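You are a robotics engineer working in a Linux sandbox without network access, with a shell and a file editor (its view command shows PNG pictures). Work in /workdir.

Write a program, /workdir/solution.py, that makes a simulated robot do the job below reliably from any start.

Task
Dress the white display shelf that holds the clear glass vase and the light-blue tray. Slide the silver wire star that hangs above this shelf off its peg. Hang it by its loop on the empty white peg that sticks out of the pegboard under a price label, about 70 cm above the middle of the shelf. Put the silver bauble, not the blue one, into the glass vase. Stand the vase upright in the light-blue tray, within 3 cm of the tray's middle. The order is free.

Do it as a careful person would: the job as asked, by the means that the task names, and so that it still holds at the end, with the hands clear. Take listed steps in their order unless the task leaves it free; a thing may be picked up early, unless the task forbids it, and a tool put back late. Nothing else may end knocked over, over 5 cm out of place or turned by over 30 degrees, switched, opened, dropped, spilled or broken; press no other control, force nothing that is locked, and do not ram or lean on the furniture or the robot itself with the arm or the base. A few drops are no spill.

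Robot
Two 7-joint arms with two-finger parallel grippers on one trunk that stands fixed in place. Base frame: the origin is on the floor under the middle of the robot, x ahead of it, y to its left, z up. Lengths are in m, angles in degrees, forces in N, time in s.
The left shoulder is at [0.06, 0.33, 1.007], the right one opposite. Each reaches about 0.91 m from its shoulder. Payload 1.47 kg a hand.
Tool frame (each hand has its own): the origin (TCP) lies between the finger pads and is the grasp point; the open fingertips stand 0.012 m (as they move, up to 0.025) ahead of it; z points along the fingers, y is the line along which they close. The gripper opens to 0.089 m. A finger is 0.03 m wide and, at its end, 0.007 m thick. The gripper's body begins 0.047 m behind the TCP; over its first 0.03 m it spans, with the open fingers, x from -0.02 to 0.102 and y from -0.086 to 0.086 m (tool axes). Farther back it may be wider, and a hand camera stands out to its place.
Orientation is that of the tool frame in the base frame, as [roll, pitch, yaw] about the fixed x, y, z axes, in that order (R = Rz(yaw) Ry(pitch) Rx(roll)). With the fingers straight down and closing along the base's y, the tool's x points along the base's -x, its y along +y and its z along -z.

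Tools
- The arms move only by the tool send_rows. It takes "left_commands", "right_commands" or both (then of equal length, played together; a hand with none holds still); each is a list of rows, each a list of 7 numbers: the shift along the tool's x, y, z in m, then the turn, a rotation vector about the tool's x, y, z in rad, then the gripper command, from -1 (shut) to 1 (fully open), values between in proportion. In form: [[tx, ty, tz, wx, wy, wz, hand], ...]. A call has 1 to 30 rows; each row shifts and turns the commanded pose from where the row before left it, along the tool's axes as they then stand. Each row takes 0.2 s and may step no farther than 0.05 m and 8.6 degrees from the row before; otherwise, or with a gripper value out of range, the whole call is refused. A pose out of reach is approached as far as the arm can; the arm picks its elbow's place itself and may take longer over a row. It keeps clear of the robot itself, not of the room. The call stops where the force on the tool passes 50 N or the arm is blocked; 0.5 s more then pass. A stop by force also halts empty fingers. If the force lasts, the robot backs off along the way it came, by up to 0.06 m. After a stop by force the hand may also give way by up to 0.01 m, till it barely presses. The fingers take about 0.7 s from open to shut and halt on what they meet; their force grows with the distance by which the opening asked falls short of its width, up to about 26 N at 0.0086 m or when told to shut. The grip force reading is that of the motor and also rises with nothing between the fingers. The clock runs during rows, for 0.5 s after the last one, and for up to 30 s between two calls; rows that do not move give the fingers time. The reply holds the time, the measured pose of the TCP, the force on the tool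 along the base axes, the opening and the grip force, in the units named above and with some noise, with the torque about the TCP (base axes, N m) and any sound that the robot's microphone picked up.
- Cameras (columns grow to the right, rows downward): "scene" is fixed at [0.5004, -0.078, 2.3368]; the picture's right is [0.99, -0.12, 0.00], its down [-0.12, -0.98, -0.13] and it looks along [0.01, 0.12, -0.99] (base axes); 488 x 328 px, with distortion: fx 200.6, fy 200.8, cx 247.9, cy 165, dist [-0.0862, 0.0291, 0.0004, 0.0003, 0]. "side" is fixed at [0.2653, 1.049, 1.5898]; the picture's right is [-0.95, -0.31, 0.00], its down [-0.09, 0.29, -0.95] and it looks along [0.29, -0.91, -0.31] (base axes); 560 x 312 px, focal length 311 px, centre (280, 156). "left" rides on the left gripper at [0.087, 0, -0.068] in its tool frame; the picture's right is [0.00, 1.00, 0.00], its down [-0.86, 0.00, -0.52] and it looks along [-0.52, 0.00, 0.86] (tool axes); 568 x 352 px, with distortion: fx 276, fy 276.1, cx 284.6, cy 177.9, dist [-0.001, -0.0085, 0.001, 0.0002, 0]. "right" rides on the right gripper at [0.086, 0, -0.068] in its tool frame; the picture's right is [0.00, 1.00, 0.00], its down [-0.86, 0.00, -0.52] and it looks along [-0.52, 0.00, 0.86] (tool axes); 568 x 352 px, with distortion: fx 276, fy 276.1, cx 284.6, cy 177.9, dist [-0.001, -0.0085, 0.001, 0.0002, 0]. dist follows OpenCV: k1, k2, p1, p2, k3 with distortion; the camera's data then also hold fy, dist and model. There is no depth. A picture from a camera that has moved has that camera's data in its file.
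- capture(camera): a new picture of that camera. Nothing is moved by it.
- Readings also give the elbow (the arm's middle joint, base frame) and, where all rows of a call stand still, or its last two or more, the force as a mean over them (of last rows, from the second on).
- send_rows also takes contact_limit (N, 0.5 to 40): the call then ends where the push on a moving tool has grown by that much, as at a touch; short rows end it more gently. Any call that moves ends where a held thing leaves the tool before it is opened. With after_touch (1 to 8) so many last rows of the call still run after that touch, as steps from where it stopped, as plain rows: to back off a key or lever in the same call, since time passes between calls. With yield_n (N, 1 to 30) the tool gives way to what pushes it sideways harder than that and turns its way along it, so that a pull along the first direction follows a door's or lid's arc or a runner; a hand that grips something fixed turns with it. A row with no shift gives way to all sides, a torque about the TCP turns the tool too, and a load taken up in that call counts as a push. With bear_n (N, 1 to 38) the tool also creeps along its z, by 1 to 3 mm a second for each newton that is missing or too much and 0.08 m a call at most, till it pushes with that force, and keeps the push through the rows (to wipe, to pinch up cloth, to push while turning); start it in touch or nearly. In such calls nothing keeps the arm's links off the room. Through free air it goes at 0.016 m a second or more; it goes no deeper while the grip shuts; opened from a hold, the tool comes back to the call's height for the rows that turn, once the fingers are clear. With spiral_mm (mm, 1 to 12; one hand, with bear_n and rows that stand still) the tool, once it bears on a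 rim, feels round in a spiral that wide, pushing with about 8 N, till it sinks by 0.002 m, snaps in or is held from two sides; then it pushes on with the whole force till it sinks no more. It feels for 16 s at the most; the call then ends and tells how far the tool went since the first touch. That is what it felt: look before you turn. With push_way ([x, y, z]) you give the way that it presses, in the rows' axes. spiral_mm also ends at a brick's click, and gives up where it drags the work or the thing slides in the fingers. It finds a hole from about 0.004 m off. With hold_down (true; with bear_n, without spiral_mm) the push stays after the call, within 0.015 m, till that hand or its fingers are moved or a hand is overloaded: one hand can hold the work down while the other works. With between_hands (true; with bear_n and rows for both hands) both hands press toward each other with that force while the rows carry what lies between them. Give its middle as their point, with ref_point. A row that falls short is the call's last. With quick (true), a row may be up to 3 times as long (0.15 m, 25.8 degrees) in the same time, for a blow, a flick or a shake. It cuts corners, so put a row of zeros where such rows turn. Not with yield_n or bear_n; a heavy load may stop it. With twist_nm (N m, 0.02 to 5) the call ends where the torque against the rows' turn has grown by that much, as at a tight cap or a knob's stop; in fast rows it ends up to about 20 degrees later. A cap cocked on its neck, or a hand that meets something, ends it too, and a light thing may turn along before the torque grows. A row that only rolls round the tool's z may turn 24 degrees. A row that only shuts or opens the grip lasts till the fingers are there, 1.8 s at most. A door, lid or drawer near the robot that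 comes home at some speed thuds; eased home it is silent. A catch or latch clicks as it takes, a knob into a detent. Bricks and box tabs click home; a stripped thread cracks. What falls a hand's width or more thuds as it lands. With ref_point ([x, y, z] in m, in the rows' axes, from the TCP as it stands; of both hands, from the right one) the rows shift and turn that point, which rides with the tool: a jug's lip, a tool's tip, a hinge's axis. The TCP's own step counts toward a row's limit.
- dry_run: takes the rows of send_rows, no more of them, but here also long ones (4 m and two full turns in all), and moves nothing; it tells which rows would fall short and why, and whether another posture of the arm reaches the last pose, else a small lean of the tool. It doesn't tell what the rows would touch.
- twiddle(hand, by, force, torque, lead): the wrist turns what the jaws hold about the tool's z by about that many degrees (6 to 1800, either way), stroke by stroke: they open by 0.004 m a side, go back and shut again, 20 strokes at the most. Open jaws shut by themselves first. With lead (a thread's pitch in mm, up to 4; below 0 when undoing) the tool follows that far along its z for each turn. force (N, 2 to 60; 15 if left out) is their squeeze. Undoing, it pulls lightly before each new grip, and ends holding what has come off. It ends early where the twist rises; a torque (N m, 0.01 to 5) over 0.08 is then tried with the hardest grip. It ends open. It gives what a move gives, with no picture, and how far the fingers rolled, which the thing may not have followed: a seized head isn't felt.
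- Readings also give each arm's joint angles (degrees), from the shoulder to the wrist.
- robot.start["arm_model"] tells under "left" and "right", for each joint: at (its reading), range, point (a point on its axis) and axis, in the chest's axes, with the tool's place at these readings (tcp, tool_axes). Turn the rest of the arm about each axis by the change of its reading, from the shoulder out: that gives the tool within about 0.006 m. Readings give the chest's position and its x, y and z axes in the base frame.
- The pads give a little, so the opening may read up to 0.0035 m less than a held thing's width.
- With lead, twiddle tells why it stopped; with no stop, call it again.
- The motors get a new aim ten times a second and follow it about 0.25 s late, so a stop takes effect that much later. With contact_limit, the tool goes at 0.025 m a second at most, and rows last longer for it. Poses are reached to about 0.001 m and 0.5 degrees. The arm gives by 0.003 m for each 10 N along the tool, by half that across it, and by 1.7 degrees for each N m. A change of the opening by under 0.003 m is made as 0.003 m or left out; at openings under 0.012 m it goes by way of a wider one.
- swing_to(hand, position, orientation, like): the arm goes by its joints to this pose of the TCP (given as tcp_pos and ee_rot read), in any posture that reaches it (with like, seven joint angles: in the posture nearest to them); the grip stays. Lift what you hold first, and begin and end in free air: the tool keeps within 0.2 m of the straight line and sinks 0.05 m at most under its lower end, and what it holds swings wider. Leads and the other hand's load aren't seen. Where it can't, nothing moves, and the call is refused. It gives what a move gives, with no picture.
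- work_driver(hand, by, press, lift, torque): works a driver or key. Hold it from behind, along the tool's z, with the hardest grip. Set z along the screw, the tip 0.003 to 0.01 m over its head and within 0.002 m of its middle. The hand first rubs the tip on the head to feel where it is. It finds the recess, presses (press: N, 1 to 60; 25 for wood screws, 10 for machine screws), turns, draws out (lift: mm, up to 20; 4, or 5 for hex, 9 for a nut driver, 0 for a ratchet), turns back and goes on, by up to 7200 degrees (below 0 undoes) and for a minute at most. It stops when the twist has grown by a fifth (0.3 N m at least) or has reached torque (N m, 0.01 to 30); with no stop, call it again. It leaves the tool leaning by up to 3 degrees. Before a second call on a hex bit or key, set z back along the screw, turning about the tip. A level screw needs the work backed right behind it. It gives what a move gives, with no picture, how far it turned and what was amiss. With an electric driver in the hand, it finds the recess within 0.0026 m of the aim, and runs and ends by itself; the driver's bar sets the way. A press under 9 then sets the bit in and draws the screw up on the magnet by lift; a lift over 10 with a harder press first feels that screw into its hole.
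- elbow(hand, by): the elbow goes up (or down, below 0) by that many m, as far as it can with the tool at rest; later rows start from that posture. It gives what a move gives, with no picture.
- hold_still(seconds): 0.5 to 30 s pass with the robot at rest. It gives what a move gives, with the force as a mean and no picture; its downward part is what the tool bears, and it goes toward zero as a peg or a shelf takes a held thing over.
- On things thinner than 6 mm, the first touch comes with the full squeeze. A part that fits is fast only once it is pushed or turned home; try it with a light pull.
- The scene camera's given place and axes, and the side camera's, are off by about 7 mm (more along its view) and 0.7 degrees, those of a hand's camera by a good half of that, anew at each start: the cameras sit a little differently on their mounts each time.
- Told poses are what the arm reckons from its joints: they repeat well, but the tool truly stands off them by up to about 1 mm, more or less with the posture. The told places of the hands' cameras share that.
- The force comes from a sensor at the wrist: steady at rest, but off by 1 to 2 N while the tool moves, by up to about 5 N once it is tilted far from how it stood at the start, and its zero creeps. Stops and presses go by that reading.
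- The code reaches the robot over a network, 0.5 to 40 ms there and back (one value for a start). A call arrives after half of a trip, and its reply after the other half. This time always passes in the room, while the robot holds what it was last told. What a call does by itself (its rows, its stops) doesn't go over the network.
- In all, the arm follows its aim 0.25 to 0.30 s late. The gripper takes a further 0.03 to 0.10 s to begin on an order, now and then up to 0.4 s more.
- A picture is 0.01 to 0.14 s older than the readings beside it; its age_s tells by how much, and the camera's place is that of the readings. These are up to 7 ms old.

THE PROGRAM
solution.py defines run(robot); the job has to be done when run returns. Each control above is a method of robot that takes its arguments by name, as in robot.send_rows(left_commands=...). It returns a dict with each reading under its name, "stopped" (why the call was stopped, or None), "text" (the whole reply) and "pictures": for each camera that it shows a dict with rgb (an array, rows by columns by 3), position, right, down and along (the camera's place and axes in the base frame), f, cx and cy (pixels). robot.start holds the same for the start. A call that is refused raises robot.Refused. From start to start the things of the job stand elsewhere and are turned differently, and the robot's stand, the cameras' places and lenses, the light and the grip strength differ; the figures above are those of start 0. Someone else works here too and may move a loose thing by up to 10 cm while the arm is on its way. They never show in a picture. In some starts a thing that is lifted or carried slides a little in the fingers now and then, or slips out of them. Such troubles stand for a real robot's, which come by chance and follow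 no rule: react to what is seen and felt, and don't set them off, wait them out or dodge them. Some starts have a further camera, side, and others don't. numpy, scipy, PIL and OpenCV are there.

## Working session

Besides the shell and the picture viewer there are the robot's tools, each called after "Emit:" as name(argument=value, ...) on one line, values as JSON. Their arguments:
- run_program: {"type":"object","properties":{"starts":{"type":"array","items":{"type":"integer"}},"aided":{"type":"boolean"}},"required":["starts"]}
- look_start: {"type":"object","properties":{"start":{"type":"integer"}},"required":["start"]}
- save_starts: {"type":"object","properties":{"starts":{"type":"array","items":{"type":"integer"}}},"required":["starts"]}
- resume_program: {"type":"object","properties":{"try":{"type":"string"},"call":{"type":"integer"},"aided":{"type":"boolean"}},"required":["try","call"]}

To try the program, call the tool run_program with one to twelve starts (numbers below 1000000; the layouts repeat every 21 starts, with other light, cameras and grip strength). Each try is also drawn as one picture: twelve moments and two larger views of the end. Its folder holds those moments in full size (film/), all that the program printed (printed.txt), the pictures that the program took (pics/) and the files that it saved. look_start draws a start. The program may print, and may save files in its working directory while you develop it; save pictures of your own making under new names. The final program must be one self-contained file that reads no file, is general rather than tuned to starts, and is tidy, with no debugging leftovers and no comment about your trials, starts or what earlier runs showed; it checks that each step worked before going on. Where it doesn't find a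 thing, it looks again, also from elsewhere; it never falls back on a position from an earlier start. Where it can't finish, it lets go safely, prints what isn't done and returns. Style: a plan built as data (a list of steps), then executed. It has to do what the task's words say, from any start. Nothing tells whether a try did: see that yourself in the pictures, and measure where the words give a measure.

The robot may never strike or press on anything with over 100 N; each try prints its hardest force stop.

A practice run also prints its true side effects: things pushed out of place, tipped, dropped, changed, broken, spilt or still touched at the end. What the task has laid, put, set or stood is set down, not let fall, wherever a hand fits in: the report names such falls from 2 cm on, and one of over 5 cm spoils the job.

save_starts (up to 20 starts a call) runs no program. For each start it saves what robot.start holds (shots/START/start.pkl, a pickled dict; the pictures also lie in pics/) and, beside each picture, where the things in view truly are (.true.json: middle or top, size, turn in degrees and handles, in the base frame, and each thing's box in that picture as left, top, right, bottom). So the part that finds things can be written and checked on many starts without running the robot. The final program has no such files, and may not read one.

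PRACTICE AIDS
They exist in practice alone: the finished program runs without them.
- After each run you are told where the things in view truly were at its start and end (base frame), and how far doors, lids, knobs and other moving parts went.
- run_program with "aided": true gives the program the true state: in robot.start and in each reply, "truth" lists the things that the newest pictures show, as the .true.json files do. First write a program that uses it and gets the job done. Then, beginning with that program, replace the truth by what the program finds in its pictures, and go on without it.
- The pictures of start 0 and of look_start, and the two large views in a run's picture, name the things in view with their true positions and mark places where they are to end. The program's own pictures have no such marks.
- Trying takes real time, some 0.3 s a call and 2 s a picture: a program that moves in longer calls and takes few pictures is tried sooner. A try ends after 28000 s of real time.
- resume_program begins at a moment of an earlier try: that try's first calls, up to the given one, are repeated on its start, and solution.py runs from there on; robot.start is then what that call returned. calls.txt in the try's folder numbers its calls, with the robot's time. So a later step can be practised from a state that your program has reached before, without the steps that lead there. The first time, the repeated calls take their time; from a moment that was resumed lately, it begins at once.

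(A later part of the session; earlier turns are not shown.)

```bash
cd /workdir && ls && wc -l src/* && cat build.sh && cat src/a_head* src/b_arm* src/c_view*
```

```text
build.sh
dev
pics
runs
shots
solution.py
src
src_015
start0
tab.py
v
  129 src/a_head.py
  140 src/b_arm.py
  190 src/c_view.py
  340 src/d_find.py
  254 src/e_rig.py
  187 src/f_shop.py
  134 src/g_routes.py
  314 src/h_job.py
   67 src/i_plan.py
 1755 total
#!/bin/bash
# usage: build.sh [extra files...]   (no args: final program)
cd /workdir; python3 - "$@" <<'P'
import glob,sys
parts=[open(f).read().strip('\n') for f in sorted(glob.glob('src/*.py'))+sys.argv[1:]]
open('solution.py','w').write('\n\n\n'.join(parts)+'\n')
P
python3 -m py_compile solution.py && wc -l solution.py; rm -rf __pycache__
"""Dress the display shelf: vase into the tray, silver bauble into the vase, star onto the empty peg.

The hand cameras are calibrated on the pegboard's holes, and each thing is found by fitting its
shape to their pictures. Every move is tried on a model of the arms and the room before it is
made. The job itself is a list of steps, each with a check that tells whether it is done.
Lengths are in metres, angles in radians and forces in newtons, all in the robot's base frame.
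"""

import itertools
import warnings
from collections import namedtuple
from functools import partial

import cv2
import numpy as np
from scipy import ndimage
from scipy.optimize import least_squares
from scipy.spatial.transform import Rotation as Rot

warnings.filterwarnings("ignore", message="Gimbal lock")

HANDS = ("left", "right")
AHEAD, LEFT, UP = np.eye(3)
DEG = np.pi / 180

# The robot.
STRAIGHT_ELBOW, FOLDED_ELBOW, FOLDED_WRIST = 25 * DEG, 170 * DEG, 158 * DEG
WIDE_OPEN = 0.089
HAND_LENGTH, REACH = 0.247, 0.72
CAMERA_PLACE = np.array([0.087, 0.0, -0.068])
CAMERA_AXES = np.array([[0.0, -0.856, -0.517], [1.0, 0.0, 0.0], [0.0, -0.517, 0.856]])

# The furniture.
HOLE_PITCH = 0.0254
SHELF_DEPTH = 0.32
PEG_HEIGHT = 0.70
PEG_RADIUS = 0.0025
PEG_TIP = np.array([-0.018, 0.0, 0.015])
BAY_EDGE = 0.53

# The things. The vase's rings are (corner radius, height) from foot to rim.
VASE_OUTSIDE = np.array([[0.056, 0.0], [0.076, 0.208], [0.044, 0.289]])
VASE_INSIDE = np.array([[0.052, 0.009], [0.070, 0.208], [0.040, 0.289]])
VASE_HEIGHT = VASE_OUTSIDE[-1, 1]
VASE_WEIGHT = 9.5
TRAY_SIZE = np.array([0.17, 0.14, 0.012])
TRAY_CORNERS = np.array([[1, 1, 0], [-1, 1, 0], [-1, -1, 0], [1, -1, 0]]) * TRAY_SIZE / 2
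TRAY_FLOOR = 0.002
BAUBLE_RADIUS = 0.03
STAR_RADIUS = 0.202
STAR_BULGE = 0.029
STAR_LEAN = 0.9 * DEG
STAR_WIRE = 0.004
STAR_LOOP = np.array([[0, 0.004, 0.203], [0, 0.0135, 0.252], [0, 0, 0.265]])
STAR_WEIGHT = 1.7

# From the star's middle: where a peg lies in the loop, and where it passes through most freely.
STAR_APEX, STAR_EYE = 0.2605 * UP, 0.246 * UP

# How far from its last place a thing is looked for at first.
MOVED = 0.13

Pose = namedtuple("Pose", "p R")


class Trouble(Exception):
    """A step cannot go on as it was planned."""


def unit(v):
    v = np.asarray(v, float)
    return v / np.linalg.norm(v, axis=-1, keepdims=True)


def turn(axis, angle):
    return Rot.from_rotvec(unit(axis) * angle).as_matrix()


def frame(z, x):
    """The rotation with this z axis whose x axis lies nearest to the given one."""
    z = unit(z)
    x = unit(x - z * np.dot(x, z))
    return np.column_stack([x, np.cross(z, x), z])


def shifted(pose, by):
    return Pose(pose.p + by, pose.R)


def backed(pose, by):
    """A tool pose drawn back along the fingers."""
    return shifted(pose, -by * pose.R[:, 2])


def compose(a, b):
    return Pose(a.p + a.R @ b.p, a.R @ b.R)


def inverse(pose):
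    return Pose(-pose.R.T @ pose.p, pose.R.T)


def place(pose, points):
    return np.asarray(points) @ pose.R.T + pose.p


def level_distance(a, b):
    return np.linalg.norm((a.p - b.p)[:2])


def angle_between(Ra, Rb):
    return Rot.from_matrix(Ra.T @ Rb).magnitude()


def along(segments, spacing):
    """Points spread over line segments, and the direction of the segment at each."""
    points, ways = [], []
    for a, b in segments:
        n = max(1, round(np.linalg.norm(b - a) / spacing))
        points.append(a + np.outer((np.arange(n) + 0.5) / n, b - a))
        ways.append(np.tile(unit(b - a), (n, 1)))
    return np.vstack(points), np.vstack(ways)


def rod_distance(points, a, b):
    """Distance of points from the segment between a and b."""
    off, way = points - a, b - a
    share = np.clip((off * way).sum(-1) / ((way * way).sum(-1) + 1e-12), 0, 1)
    return np.linalg.norm(off - share[..., None] * way, axis=-1)
# ---------------------------------------------------------------- models of the robot and the room


def hand_balls(opening):
    """Balls (x, y, z, radius) in the tool frame that cover the hand."""
    half = opening / 2
    tip = np.sqrt(0.055**2 - (half - 0.008) ** 2) - 0.030
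    balls = [(0.095, 0, -0.082, 0.031), (0.06, 0, -0.12, 0.022), (-0.047, 0, -0.135, 0.028),
             (0, 0, -0.17, 0.05), (0, 0, -0.21, 0.05), (0, 0, -0.255, 0.052)]
    for side in (-1, 1):
        for x in (-0.008, 0.008):
            balls += [(x, side * (half + 0.003), tip - 0.007, 0.008),
                      (x, side * (half + 0.005), tip - 0.022, 0.009)]
        balls += [(0, side * (half + 0.013), tip - 0.044, 0.018),
                  (0, side * (half + 0.020), -0.060, 0.023),
                  (0, side * 0.027, -0.095, 0.035), (0, side * 0.018, -0.13, 0.04)]
    return np.array(balls)


class Arm:
    """Kinematics of one arm, for many postures at once."""

    def __init__(self, start, hand):
        model = start["arm_model"][hand]
        chest = np.array(start["chest axes"], float).T
        origin = np.array(start["chest position"], float)
        self.q0 = np.radians(model["at"])
        self.low, self.high = np.radians(model["range"]).T
        self.low[3], self.high[3], self.high[5] = STRAIGHT_ELBOW, FOLDED_ELBOW, FOLDED_WRIST
        self.points = np.array(model["point"]) @ chest.T + origin
        self.axes = unit(model["axis"]) @ chest.T
        self.tcp = chest @ np.array(model["tcp"]) + origin
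        self.rot = Rot.from_matrix(chest @ np.array(model["tool_axes"]).T).as_matrix()
        self.skew = np.cross(np.eye(3)[None], self.axes[:, None])
        self.shoulder = self.points[0]

    def forward(self, q):
        """Tool position and rotation, and each joint's point and axis."""
        d = (np.atleast_2d(q) - self.q0)[..., None, None]
        turns = np.eye(3) + np.sin(d) * self.skew + (1 - np.cos(d)) * (self.skew @ self.skew)
        n = len(turns)
        R, t = np.tile(np.eye(3), (n, 1, 1)), np.zeros((n, 3))
        points, axes = np.empty((n, 7, 3)), np.empty((n, 7, 3))
        for j in range(7):
            points[:, j], axes[:, j] = R @ self.points[j] + t, R @ self.axes[j]
            R = R @ turns[:, j]
            t = points[:, j] - R @ self.points[j]
        return R @ self.tcp + t, R @ self.rot, points, axes

    def pose(self, q):
        tcp, rot, _, _ = self.forward(q)
        return Pose(tcp[0], rot[0])

    def solve(self, p, R, q, rounds, ease=0.0):
        """Postures near q that reach the poses, and which of them do.

        With ease, the joints also drift away from their limits.
        """
        q = np.array(q, float)
        middle, half = (self.high + self.low) / 2, (self.high - self.low) / 2
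        for k in range(rounds + 1):
            tcp, rot, points, axes = self.forward(q)
            twist = Rot.from_matrix(R @ rot.transpose(0, 2, 1)).as_rotvec()
            error = np.hstack([p - tcp, 0.3 * twist])
            if k == rounds:
                return q, np.abs(error).max(1) < 1e-3
            J = np.concatenate([np.cross(axes, tcp[:, None] - points), 0.3 * axes], 2)
            Jt = J.transpose(0, 2, 1)
            pull = -ease * ((q - middle) / half) ** 5 * (k < rounds - 5)
            rest = error[..., None] - Jt @ pull[..., None]
            step = pull + (J @ np.linalg.solve(Jt @ J + 1e-4 * np.eye(6), rest))[..., 0]
            step *= np.minimum(1, 0.5 / (np.abs(step).max(1, keepdims=True) + 1e-9))
            q = np.clip(q + step, self.low + 0.03, self.high - 0.03)

    def slack(self, q):
        """How far the tightest joint is from its limit."""
        return np.minimum(q - self.low, self.high - q).min(-1)

    def awkwardness(self, q):
        """A cost for postures that leave little freedom for the next move."""
        return 0.6 * (((2 * q - self.low - self.high) / (self.high - self.low)) ** 2).sum(-1)

    def links(self, q):
        """Centres and radii of balls that cover the upper arm and the forearm."""
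        _, _, points, axes = self.forward(q)
        top, elbow, wrist = points[:, 2], points[:, 3], points[:, 5]
        hinge, forearm, bend = axes[:, 3], axes[:, 4], axes[:, 5]
        forearm = forearm * np.sign(self.axes[4] @ (self.points[5] - self.points[3]))
        balls = [(0.4 * self.shoulder + 0.6 * top, 0.07), (0.15 * self.shoulder + 0.85 * top, 0.07),
                 (elbow, 0.065), (elbow + 0.08 * hinge, 0.06),
                 (wrist - 0.31 * forearm + 0.07 * hinge, 0.06),
                 (wrist - 0.24 * forearm + 0.02 * hinge, 0.065), (wrist - 0.17 * forearm, 0.06),
                 (wrist - 0.09 * forearm + 0.02 * bend, 0.06), (wrist + 0.05 * bend, 0.055),
                 (wrist - 0.015 * bend, 0.055)]
        return np.stack([centre for centre, _ in balls], 1), np.array([r for _, r in balls])

    def rods(self, q):
        """The whole arm in one posture, as rods for the other arm to keep off."""
        tool, points = self.pose(q), self.forward(q)[2][0]
        wrist, palm, camera, *fingers = place(tool, [
            (0, 0, -0.25), (0, 0, -0.11), CAMERA_PLACE, (0, 0.05, -0.06), (0, -0.05, -0.06),
            (0, 0.045, 0), (0, -0.045, 0)])
        return [(self.shoulder, points[3], 0.11), (points[3], points[5], 0.10),
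                (wrist, palm, 0.06), (palm, camera, 0.035), (*fingers[:2], 0.04),
                (*fingers[2:], 0.03)]


class Room:
    """Named obstacles: boxes (low corner, high corner) and rods (end, end, radius)."""

    def __init__(self, parts=()):
        self.parts = dict(parts)

    def without(self, *names):
        return Room((name, part) for name, part in self.parts.items() if name not in names)

    def plus(self, **parts):
        return Room({**self.parts, **parts})

    def gaps(self, centres, radii):
        """Distance of each ball from the nearest obstacle."""
        centres = np.asarray(centres, np.float32)
        nearest = np.full(centres.shape[:-1], np.inf, np.float32)
        for shape in itertools.chain(*self.parts.values()):
            a, b = np.array(shape[:2], np.float32)
            if len(shape) == 3:
                distance = rod_distance(centres, a, b) - shape[2]
            else:
                out = np.maximum(a - centres, centres - b)
                distance = np.linalg.norm(np.maximum(out, 0), axis=-1) + np.minimum(out.max(-1), 0)
            nearest = np.minimum(nearest, distance)
        return nearest - radii


def trunk(arms):
    """The robot's base plate, mast, head and shoulder columns."""
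    columns = [(arm.shoulder - 0.27 * UP, arm.shoulder, 0.07) for arm in arms]
    return columns + [((-0.15, -0.44, 0), (0.16, 0.44, 0.75)),
                      ((-0.1, 0, 0.7), (-0.1, 0, 1.5), 0.06),
                      ((-0.075, -0.04, 1.54), (-0.075, 0.04, 1.54), 0.115)]
# ---------------------------------------------------------------- pictures and camera calibration


def blur(image, sigma):
    return cv2.GaussianBlur(image, (0, 0), sigma)


def disc(size):
    return cv2.getStructuringElement(cv2.MORPH_ELLIPSE, (size, size))


def pose_of(numbers):
    """The pose given by a shift and a rotation vector."""
    return Pose(np.array(numbers[:3]), Rot.from_rotvec(numbers[3:6]).as_matrix())


def sample(image, uv):
    """The image's values at these pixels, and zero outside it."""
    u, v = np.moveaxis(uv, -1, 0)
    return ndimage.map_coordinates(image, [v, u], order=1, prefilter=False)


class View:
    """A hand camera's picture, freed of distortion, with the place it was taken from."""

    def __init__(self, picture, hand, mount):
        self.hand = hand
        self.f = float(picture["f"])
        self.centre = np.array([picture["cx"], picture["cy"]], float)
        self.K = np.array([[self.f, 0, self.centre[0]], [0, self.f, self.centre[1]], [0, 0, 1]])
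        lens = self.K.copy()
        lens[1, 1] = picture.get("fy", self.f)
        rgb = np.asarray(picture["rgb"], np.float32)
        self.size = rgb.shape[1::-1]
        maps = cv2.initUndistortRectifyMap(lens, np.array(picture.get("dist", [0.0] * 5), float),
                                           None, self.K, self.size, cv2.CV_32FC1)
        self.rgb = cv2.remap(rgb, *maps, cv2.INTER_CUBIC, borderMode=cv2.BORDER_REPLICATE)
        self.gray = self.rgb.mean(2)
        self.level = float(np.percentile(self.gray, 75))
        fingers = cv2.morphologyEx(np.uint8(self.gray < 0.33 * self.level), cv2.MORPH_OPEN, disc(15))
        self.free = np.float32(cv2.dilate(fingers, disc(15)) == 0)
        axes = np.column_stack([picture["right"], picture["down"], picture["along"]])
        self.told = Pose(np.array(picture["position"], float), Rot.from_matrix(axes).as_matrix())
        self.holes = self.find_holes()
        self.maps = {}
        self.set_mount(mount)

    def set_mount(self, mount):
        self.eye, self.R = compose(self.told, pose_of(mount))

    def depth(self, points):
        return (points - self.eye) @ self.R[:, 2]

    def project(self, points):
        local = (points - self.eye) @ self.R
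        return local[..., :2] / np.maximum(local[..., 2:], 1e-3) * self.f + self.centre

    def hide(self, centre, radius):
        """Take no account of what a ball in front of the camera covers."""
        columns, rows = np.meshgrid(*map(np.arange, self.size))
        rays = unit(np.dstack([(columns - self.centre[0]), (rows - self.centre[1]), rows * 0 + self.f]))
        self.free *= np.linalg.norm(np.cross(rays, (centre - self.eye) @ self.R), axis=-1) > radius

    def sees(self, points):
        return sample(self.free, self.project(points))

    def on_plane(self, uv, axis, level):
        """Where the pixels' rays meet the plane on which that coordinate has that level."""
        rays = np.column_stack([(uv - self.centre) / self.f, np.ones(len(uv))]) @ self.R.T
        return self.eye + rays * ((level - self.eye[axis]) / rays[:, axis])[:, None]

    def homography(self, origin, first, second):
        """From steps along two vectors, starting at origin, to pixels."""
        return self.K @ self.R.T @ np.column_stack([first, second, origin - self.eye])

    def find_holes(self):
        """Centres of the small dark dots."""
        gray = blur(self.gray, 0.7)
        dark = 1 - gray / np.maximum(cv2.morphologyEx(gray, cv2.MORPH_CLOSE, disc(13)), 30)
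        weights = np.clip(dark - np.maximum(0.09, 0.5 * cv2.dilate(dark, disc(17))), 0, None)
        n, labels, stats, _ = cv2.connectedComponentsWithStats(np.uint8(weights > 0))
        centres = np.reshape(ndimage.center_of_mass(weights, labels, range(1, n)), (-1, 2))[:, ::-1]
        box, area = stats[1:, 2:4], stats[1:, 4]
        good = ((area >= 3) & (area > 0.5 * box.prod(1)) & (box.max(1) <= 13)
                & (box.max(1) <= 2.5 * box.min(1)) & (sample(self.free, centres) > 0.99))
        return centres[good]


def holes_on(view, axis, level, reach=0.8):
    """The dots whose rays meet a plane within reach of the camera."""
    points = view.on_plane(view.holes, axis, level)
    return view.holes[(view.depth(points) > 0) & (np.linalg.norm(points - view.eye, axis=1) < reach)]


def regularity(values):
    """Sum of the phases of values within the hole pitch: large if they lie on its grid."""
    return np.exp(2j * np.pi * values / HOLE_PITCH).sum(0)


def wrapped(offsets):
    return (offsets + HOLE_PITCH / 2) % HOLE_PITCH - HOLE_PITCH / 2


def guess_board(view, distances):
    """Strength of the best hole grid in a view, and one hole of that grid."""
    def grid(x):
        return regularity(view.on_plane(holes_on(view, 0, x), 0, x)[:, 1:])

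    x = max(distances, key=lambda x: np.abs(grid(x)).sum())
    return np.abs(grid(x)).mean(), np.r_[x, np.angle(grid(x)) * HOLE_PITCH / (2 * np.pi)]


def grid_errors(view, holes, mount, board):
    """By how many pixels the dots miss the grid through the hole at board."""
    view.set_mount(mount)
    points = view.on_plane(holes, 0, board[0])
    points[:, 1:] -= wrapped(points[:, 1:] - board[1:])
    return view.project(points) - holes


def robust_fit(errors, start, scale):
    return least_squares(errors, start, loss="cauchy", f_scale=scale, x_scale=0.003, max_nfev=30).x


def fit_board(view, near):
    """The board as this view alone has it: camera turn, one hole, and the dots that fit."""
    view.set_mount(np.zeros(6))
    _, board = guess_board(view, near + np.arange(-0.03, 0.03, 0.002))
    holes, x = holes_on(view, 0, board[0]), np.r_[0, 0, 0, board]

    def errors(x):
        return grid_errors(view, holes, np.r_[0, 0, 0, x[:3]], x[3:])

    if len(holes) < 60:
        return x[:3], x[3:], holes[:0]
    for scale in (2.0, 0.5):
        x = robust_fit(lambda x: np.r_[errors(x).ravel(), x[:3] / (0.3 * DEG)], x, scale)
    return x[:3], x[3:], holes[np.abs(errors(x)).max(1) < 0.7]


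def calibrate(views, near):
    """How the cameras truly sit on the hands, and one hole of the pegboard.

    Each view by itself gives the hole grid only up to whole pitches. The cameras' shifts are
    those that bring all views onto one grid.
    """
    fits = [(view, *fit_board(view, near)) for view in views]
    fits = [fit for fit in fits if len(fit[3]) >= 60]
    shifts = np.array(list(itertools.product(np.arange(-0.012, 0.0121, 0.0015), repeat=3)))
    mounts, boards = {}, []
    for hand in HANDS:
        own = [fit for fit in fits if fit[0].hand == hand]
        if len(own) < 3:
            raise Trouble(f"the {hand} camera has seen too little of the pegboard")
        seen = np.array([board + shifts @ view.told.R.T for view, _, board, _ in own])
        mean = np.angle(regularity(seen)) * HOLE_PITCH / (2 * np.pi)
        mean[:, 0] = np.median(seen[..., 0], 0)
        spread = np.minimum(np.abs(wrapped(seen - mean)), 0.006) ** 2
        best = np.argmin(spread.sum((0, 2)) / 0.0015**2 + (shifts**2).sum(1) / 0.004**2)
        mounts[hand] = np.r_[shifts[best], np.median([fit[1] for fit in own], 0)]
        boards.append(mean[best])

    def errors(x):
        own = dict(zip(HANDS, (x[:6], x[6:12])))
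        parts = [grid_errors(view, holes[::len(holes) // 60], own[view.hand], x[12:]).ravel()
                 for view, _, _, holes in fits]
        return np.concatenate(parts + [x[:12] / 0.004])

    x = np.r_[mounts["left"], mounts["right"], boards[0] + wrapped(boards[1] - boards[0]) / 2]
    x = robust_fit(errors, x, 1.0)
    mounts = dict(zip(HANDS, (x[:6], x[6:12])))
    miss = np.percentile(np.abs(errors(x)), 75)
    for view in views:
        view.set_mount(mounts[view.hand])
    if miss > 1.2:
        raise Trouble("the views of the pegboard don't agree")
    return mounts, x[12:]


def shelf_height(views, board_x):
    """The level at which the holes along the shelf's front have the pegboard's pitch."""
    def strength(z):
        total = 0
        for view in views:
            points = view.on_plane(holes_on(view, 2, z, 1.0), 2, z)
            front = np.abs(points[:, 0] - (board_x - SHELF_DEPTH + 0.04)) < 0.035
            total += np.abs(regularity(points[front, 1])) - np.sqrt(front.sum())
        return total

    return max(np.arange(0.55, 0.95, 0.001), key=strength)
```

```bash
cd /workdir && cat src/d_find*
```

```text
# ---------------------------------------------------------------- finding the things

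Wall = namedtuple("Wall", "x shelf")
Sighting = namedtuple("Sighting", "pose score")


def hexagon(radius, height):
    angles = np.arange(6) * 60 * DEG
    return np.column_stack([radius * np.cos(angles), radius * np.sin(angles), np.full(6, height)])


def closed(corners):
    return list(zip(corners, np.roll(corners, 1, 0)))


def star_wires():
    """The star's wires around its middle as it hangs: outline, spokes and loop."""
    angles, radii = np.arange(10) * 36 * DEG - STAR_LEAN, np.tile([STAR_RADIUS, STAR_RADIUS / 2], 5)
    corners = radii[:, None] * (np.outer(np.sin(angles), LEFT) + np.outer(np.cos(angles), UP))
    spokes = [(side * STAR_BULGE * AHEAD, corner) for side in (-1, 1) for corner in corners]
    loop = [(a * [1, side, 1], b * [1, side, 1]) for side in (-1, 1)
            for a, b in zip(STAR_LOOP, STAR_LOOP[1:])]
    return closed(corners) + spokes + loop


def peg_wires(length):
    """A peg's rod and turned-up tip, from where the rod bends."""
    return [(np.zeros(3), (length - 0.01) * AHEAD), (np.zeros(3), PEG_TIP)]


class Shape:
    """Lines by which a thing is known in a picture: wires, or dark and pale edges of glass."""

    def __init__(self, lines, spacing, thickness=0.0, pale=()):
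        self.thickness = thickness
        self.points, self.ways = along(list(lines) + list(pale), spacing)
        self.tones = np.ones(len(self.points), np.float32)
        self.tones[len(along(lines, spacing)[0]):] = -1


def vase_shape(spacing):
    foot, belly, neck = (hexagon(*ring) for ring in VASE_INSIDE)
    rim = hexagon(*(VASE_INSIDE[-1] + VASE_OUTSIDE[-1]) / 2)
    edges = closed(foot) + closed(belly) + list(zip(foot, belly)) + list(zip(belly, neck))
    return Shape(edges, spacing, pale=closed(rim))


def without_pattern(view, wall):
    """The picture's relative brightness, less the pegboard's repeating pattern where that shows."""
    if "plain" not in view.maps:
        gray = np.log(np.maximum(blur(view.gray, 0.6), 0.1 * view.level))
        H = view.homography(np.array([wall.x, 0, wall.shelf]), HOLE_PITCH * LEFT, HOLE_PITCH * UP)
        flags = cv2.INTER_CUBIC | cv2.WARP_INVERSE_MAP
        steps = [(1, 0), (0, 1), (1, 1), (1, -1), (2, 1), (1, -2)]
        others = [cv2.warpPerspective(gray, H @ [[1, 0, s * a], [0, 1, s * b], [0, 0, 1]] @ np.linalg.inv(H),
                                      view.size, flags=flags, borderMode=cv2.BORDER_REPLICATE)
                  for a, b in steps for s in (-1, 1)]
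        columns, rows = np.meshgrid(*map(np.arange, view.size))
        _, height, ahead = np.moveaxis(np.dstack([columns, rows, rows * 0 + 1]) @ np.linalg.inv(H).T, -1, 0)
        board = blur(np.float32((ahead > 0) & (height > ahead)), 3)
        view.maps["plain"] = gray - board * np.median(others, 0) - (1 - board) * blur(gray, 6)
    return view.maps["plain"]


def line_field(view, wall, shape, near):
    """Two maps that tell how clearly, and at which doubled angle, a line runs through each pixel."""
    image, sigma, faint = without_pattern(view, wall), 1.3, 0.008
    if shape.thickness:
        sigma = max(1.2, 0.45 * shape.thickness * view.f / np.linalg.norm(near - view.eye))
        image, faint = -np.minimum(np.abs(image), 0.15), 0.012
    image = blur(image, sigma)
    xx, yy, xy = (cv2.Sobel(image, -1, *order, scale=sigma**2 / 4) for order in ((2, 0), (0, 2), (1, 1)))
    field = np.dstack([yy - xx, -2 * xy])
    return field * (view.free / np.sqrt(blur((field**2).sum(-1), 3 * sigma) + faint**2))[..., None]


def lines_in(view, shape, p, R):
    """Pixels of a shape's points in each pose, and the cosine and sine of their doubled angles."""
    to_camera = np.float32(view.R.T @ R).transpose(0, 2, 1)
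    points = np.float32(shape.points) @ to_camera + np.float32((p - view.eye) @ view.R)[:, None]
    ways = np.float32(shape.ways) @ to_camera
    flat = points[..., :2] / np.maximum(points[..., 2:], 1e-3)
    du, dv = np.moveaxis(ways[..., :2] - flat * ways[..., 2:], -1, 0)
    weight = shape.tones / (du * du + dv * dv + 0.03)
    return flat * view.f + np.float32(view.centre), (du * du - dv * dv) * weight, 2 * du * dv * weight


def rough_scores(view, field, shape, p, R, tolerance):
    """How well lines run within some pixels of the shape's, for very many poses."""
    angles = np.arange(8) * np.pi / 4
    maps = np.zeros((8, view.size[1] + 2, view.size[0] + 2), np.float32)
    for layer, angle in zip(maps, angles):
        strength = blur(field @ np.float32([np.cos(angle), np.sin(angle)]), 1.0)
        strength = blur(cv2.dilate(strength, disc(2 * tolerance + 1)), tolerance / 2)
        layer[1:-1, 1:-1] = strength
    maps -= maps.mean(0)
    scores = []
    for k in range(0, len(p), 5000):
        uv, cos, sin = lines_in(view, shape, p[k:k + 5000], R[k:k + 5000])
        u, v = np.moveaxis(np.clip(uv + 1.5, 0, np.add(view.size, 1)).astype(int), -1, 0)
        scores.append(maps[np.round(np.arctan2(sin, cos) * 4 / np.pi).astype(int), v, u].mean(1))
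    return np.concatenate(scores)


def fine_scores(view, field, shape, p, R):
    uv, cos, sin = lines_in(view, shape, p, R)
    seen = cv2.remap(field, uv, None, cv2.INTER_LINEAR)
    return (seen[..., 0] * cos + seen[..., 1] * sin).mean(1)


def climb(score, pose, spread, rounds=12):
    """The best pose near a given one. Spread gives the doubt in its three shifts and three turns."""
    random, spread = np.random.default_rng(0), np.array(spread, float)
    best, scatter = np.zeros(6), np.diag(spread)
    for _ in range(rounds):
        tries = best + np.vstack([np.zeros(6), random.normal(size=(300, 6)) @ scatter])
        p, R = pose.p + tries[:, :3], Rot.from_rotvec(tries[:, 3:]).as_matrix() @ pose.R
        scores = score(p, R)
        order = np.argsort(-scores)
        best = tries[order[0]]
        elite = tries[order[:16]] - best
        scatter = np.linalg.cholesky(elite.T @ elite / 16 + np.diag((0.03 * spread) ** 2 + 1e-18)).T
    return Sighting(Pose(p[order[0]], R[order[0]]), scores[order[0]])


def per_view(total, seen, views):
    """A score summed over views, as a share of what they could have shown."""
    return total / np.maximum(seen, 0.7 * min(len(views), 2))


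def settle(views, fields, shape, pose, spread, rounds=12):
    def score(p, R):
        return sum(fine_scores(view, field, shape, p, R) for view, field in zip(views, fields))

    pose, total = climb(score, pose, spread, rounds)
    seen = sum(view.sees(place(pose, shape.points)).mean() for view in views)
    return Sighting(pose, per_view(total, seen, views))


def search(views, wall, rough, fine, p, R, spread, tolerance=4, count=8):
    """The best fits of a shape, beginning from the most promising of many poses."""
    fields = [line_field(view, wall, fine, p.mean(0)) for view in views]
    scores = sum(rough_scores(view, field, rough, p, R, tolerance) for view, field in zip(views, fields))
    found = []
    for _ in range(count):
        i = np.argmax(scores)
        found.append(settle(views, fields, fine, Pose(p[i], R[i]), spread, rounds=6))
        twist = np.abs(R - R[i]).max((1, 2))
        scores[(np.linalg.norm(p - p[i], axis=1) < 0.015) & (twist < 0.2)] = -np.inf
    return sorted(found, key=lambda sighting: -sighting.score)


def refit(views, wall, shape, pose, spread):
    fields = [line_field(view, wall, shape, pose.p) for view in views]
    return settle(views, fields, shape, pose, spread)


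def grid(*ranges):
    return np.stack(np.meshgrid(*ranges, indexing="ij"), -1).reshape(-1, len(ranges))


def shelf_area(wall, step, margin, near):
    """Places on the shelf that are that far from its back, and near a pose if one is given."""
    places = grid(np.arange(wall.x - SHELF_DEPTH, wall.x - margin, step), np.arange(-0.9, 0.9, step),
                  [wall.shelf])
    return places[np.linalg.norm((places - near.p)[:, :2], axis=1) <= MOVED] if near else places


def upright_poses(places, yaws):
    return (np.repeat(places, len(yaws), 0),
            np.tile(Rot.from_euler("z", yaws).as_matrix(), (len(places), 1, 1)))


def find_vase(views, wall, near):
    """The upright vase's foot."""
    places = shelf_area(wall, 0.005 if near else 0.008, 0.06, near)
    p, R = upright_poses(places, np.arange(0, 60, 7.5) * DEG)
    best, *others = search(views, wall, vase_shape(0.03), VASE, p, R, [0.004, 0.004, 0, 0, 0, 3 * DEG])
    rival = max((s.score for s in others if np.linalg.norm(s.pose.p - best.pose.p) > 0.008), default=0)
    pose, score = refit(views, wall, VASE, best.pose, [0.001, 0.001, 0, 0, 0, DEG])
    return Sighting(pose, min(score, 4 * (best.score - rival)))


def find_star(views, wall, near):
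    """The middle of the star, hanging flat in front of the pegboard."""
    if near:
        aside = np.arange(-0.024, 0.025, 0.004)
        p = near.p + grid(np.arange(-MOVED, MOVED, 0.008), aside, aside)
    else:
        p = grid(wall.x - np.arange(0.04, 0.32, 0.02), np.arange(-0.6, 0.8, 0.012),
                 wall.shelf + np.arange(0.25, 0.7, 0.012))
    R = np.broadcast_to(np.eye(3), (len(p), 3, 3))
    rough = Shape(star_wires()[:20], 0.03 if near else 0.06, STAR_WIRE)
    best = search(views, wall, rough, STAR, p, R, [0.008, 0.005, 0.005, DEG, DEG, 2 * DEG], 5, 4)[0]
    return refit(views, wall, STAR, best.pose, [0.002, 0.002, 0.002, DEG, DEG, DEG])


def find_held(views, wall, shape, expected, tool, free):
    """A thing that may have slid or turned between the pads since it stood as expected.

    Free tells which of its three shifts and three turns are in doubt.
    """
    slides = np.arange(-0.015, 0.016, 0.005)
    x, z, angles = grid(slides, slides, np.arange(-20, 21, 1.0) * DEG).T
    turns = Rot.from_rotvec(np.outer(angles, tool.R[:, 1])).as_matrix()
    p = tool.p + turns @ (expected.p - tool.p) + np.outer(x, tool.R[:, 0]) + np.outer(z, tool.R[:, 2])
    spread = np.repeat([0.003, DEG], 3) * free
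    best = search(views, wall, shape, shape, p, turns @ expected.R, spread, 5, 4)[0]
    return refit(views, wall, shape, best.pose, spread / 3)


def find_rods(views, wall, ys, zs, count):
    """Points on rods that stick out of the pegboard within these ranges, the clearest first."""
    p = grid([wall.x - 0.18], ys, zs)
    R = np.broadcast_to(np.eye(3), (len(p), 3, 3))
    rod = Shape(peg_wires(0.18)[:1], 0.005, 2 * PEG_RADIUS)
    return search(views, wall, rod, rod, p, R, [0, 0.002, 0.002, 0, 0, 0], 2, count)


def find_peg(views, wall, near, doubt):
    """Where the rod of the peg that runs near a pose bends up into its tip.

    One view doesn't fix a rod's place, so the score is that of the second clearest view.
    """
    def peg(length):
        bend = Pose(np.r_[wall.x - length, rod[1:]], np.eye(3))
        return Shape(peg_wires(length), 0.003, 2 * PEG_RADIUS), bend

    def shown(shape, bend):
        return np.array([(fine_scores(view, field, shape, bend.p[None], bend.R[None])[0],
                          view.sees(place(bend, shape.points)).mean())
                         for view, field in zip(views, fields)]).T

    def evidence(length):
        shape, bend = peg(length)
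        scores, seen = shown(shape, bend)
        return len(shape.points) * (scores - 0.4 * seen).sum()

    aside = np.arange(-doubt, doubt + 0.001, 0.002)
    rod = find_rods(views, wall, near.p[1] + aside, near.p[2] + aside / 2, 3)[0].pose.p
    fields = [line_field(view, wall, peg(0.18)[0], rod) for view in views]
    shape, bend = peg(max(np.arange(0.10, 0.36, 0.001), key=evidence))
    bend = settle(views, fields, shape, bend, [0.001, 0.001, 0.001, 0, 0, 0], rounds=5).pose
    return Sighting(bend, sorted([0.0, *shown(shape, bend)[0]])[-2])


def tint(view):
    """How much bluer than the shop's white each pixel is."""
    if "tint" not in view.maps:
        red, green, blue = np.moveaxis(np.log(np.maximum(blur(view.rgb, 1.0), 10)), -1, 0)
        excess = blue - (red + green) / 2
        view.maps["tint"] = excess - np.median(excess[view.gray > 0.7 * view.level])
    return view.maps["tint"]


def bauble_outline(view, p, _):
    """Points round the bauble as the view shows it, and the way outward at each."""
    distance = np.linalg.norm(p - view.eye, axis=1)[:, None, None]
    first = unit(np.cross(p - view.eye, view.R[:, 0]))[:, None]
    second = np.cross(unit(p - view.eye)[:, None], first)
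    angles = np.arange(32)[:, None] * np.pi / 16
    out = np.cos(angles) * first + np.sin(angles) * second
    return p[:, None] + out * BAUBLE_RADIUS / np.sqrt(1 - (BAUBLE_RADIUS / distance) ** 2), out


def tray_outline(view, p, R):
    """Points round the tray as the view shows it, and the way outward at each."""
    points, ways = along(closed(TRAY_CORNERS), 0.012)
    points = points @ R.transpose(0, 2, 1) + p[:, None]
    out = np.cross(UP, ways) @ R.transpose(0, 2, 1)
    points[..., 2] += TRAY_SIZE[2] * (((view.eye - points) * out).sum(-1) < 0)
    return points, out


def outline_scores(views, outline, band, contrast, p, R):
    """How clearly the pictures are bluer just inside an outline than just outside it."""
    total = seen = 0
    for view in views:
        points, out = outline(view, p, R)
        inner, outer = view.project(points - band * out), view.project(points + band * out)
        free = sample(view.free, inner) * sample(view.free, outer)
        step = np.tanh((sample(tint(view), inner) - sample(tint(view), outer)) / contrast)
        total, seen = total + (free * step).mean(1), seen + free.mean(1)
    return per_view(total, seen, views)


def blueness(views, points):
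    """The mean tint with which the views show each point."""
    total = sum(sample(tint(view) * view.free, view.project(points)) for view in views)
    return total / np.maximum(sum(view.sees(points) for view in views), 0.5)


def find_tray(views, wall, near):
    """The middle of the tray's underside."""
    p, R = upright_poses(shelf_area(wall, 0.012, 0.05, near), np.arange(0, 180, 10) * DEG)
    i = np.argmax(outline_scores(views, tray_outline, 0.012, 0.15, p, R))
    pose = Pose(p[i], R[i])
    for band in (0.008, 0.003):
        score = partial(outline_scores, views, tray_outline, band, 0.15)
        pose, clarity = climb(score, pose, [band, band, 0, 0, 0, 10 * band], 5)
    return Sighting(pose, clarity)


def find_bauble(views, wall, near, blue=False):
    """The middle of the silver bauble on the shelf, or of the blue one."""
    places = shelf_area(wall, 0.006, 0.025, near) + BAUBLE_RADIUS * UP
    inside = places[:, None] + 0.5 * BAUBLE_RADIUS * unit(grid(*[(-1, 1)] * 3))
    rough = outline_scores(views, bauble_outline, 0.006, 0.03, places, None)
    rough[(np.median(blueness(views, inside), 1) > 0.2) != blue] = -np.inf
    score, found = partial(outline_scores, views, bauble_outline, 0.0025, 0.03), []
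    for _ in range(5):
        middle = places[np.argmax(rough)]
        rough[np.linalg.norm(places - middle, axis=1) < BAUBLE_RADIUS] = -np.inf
        ball = climb(score, Pose(middle, np.eye(3)), [0.003, 0.003, 0, 0, 0, 0], 4)
        if (np.median(blueness(views, inside[0] - places[0] + ball.pose.p)) > 0.2) == blue:
            found.append(ball)
    return max(found, key=lambda ball: ball.score, default=Sighting(None, 0.0))


def shows_bauble(views, vase, on_blue):
    """Whether a bauble shows on the vase's floor, against the blue tray or the white shelf."""
    aside = np.arange(-0.021, 0.022, 0.0015)
    places = vase.p + grid(aside, aside, [VASE_INSIDE[0, 1] + BAUBLE_RADIUS])
    contrast, enough = (-0.04, 0.5) if on_blue else (0.02, 0.3)
    return outline_scores(views, bauble_outline, 0.003, contrast, places, None).max() > enough


VASE = vase_shape(0.008)
STAR = Shape(star_wires(), 0.008, STAR_WIRE)

# For each thing: how it is found, and the least score at which a find is believed.
FINDERS = {
    "vase": (find_vase, 0.27),
    "tray": (find_tray, 0.6),
    "silver bauble": (find_bauble, 0.42),
    "blue bauble": (partial(find_bauble, blue=True), 0.7),
    "star": (find_star, 0.35),
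    "old peg": (partial(find_peg, doubt=0.008), 0.6),
    "new peg": (partial(find_peg, doubt=0.04), 0.8),
}
```

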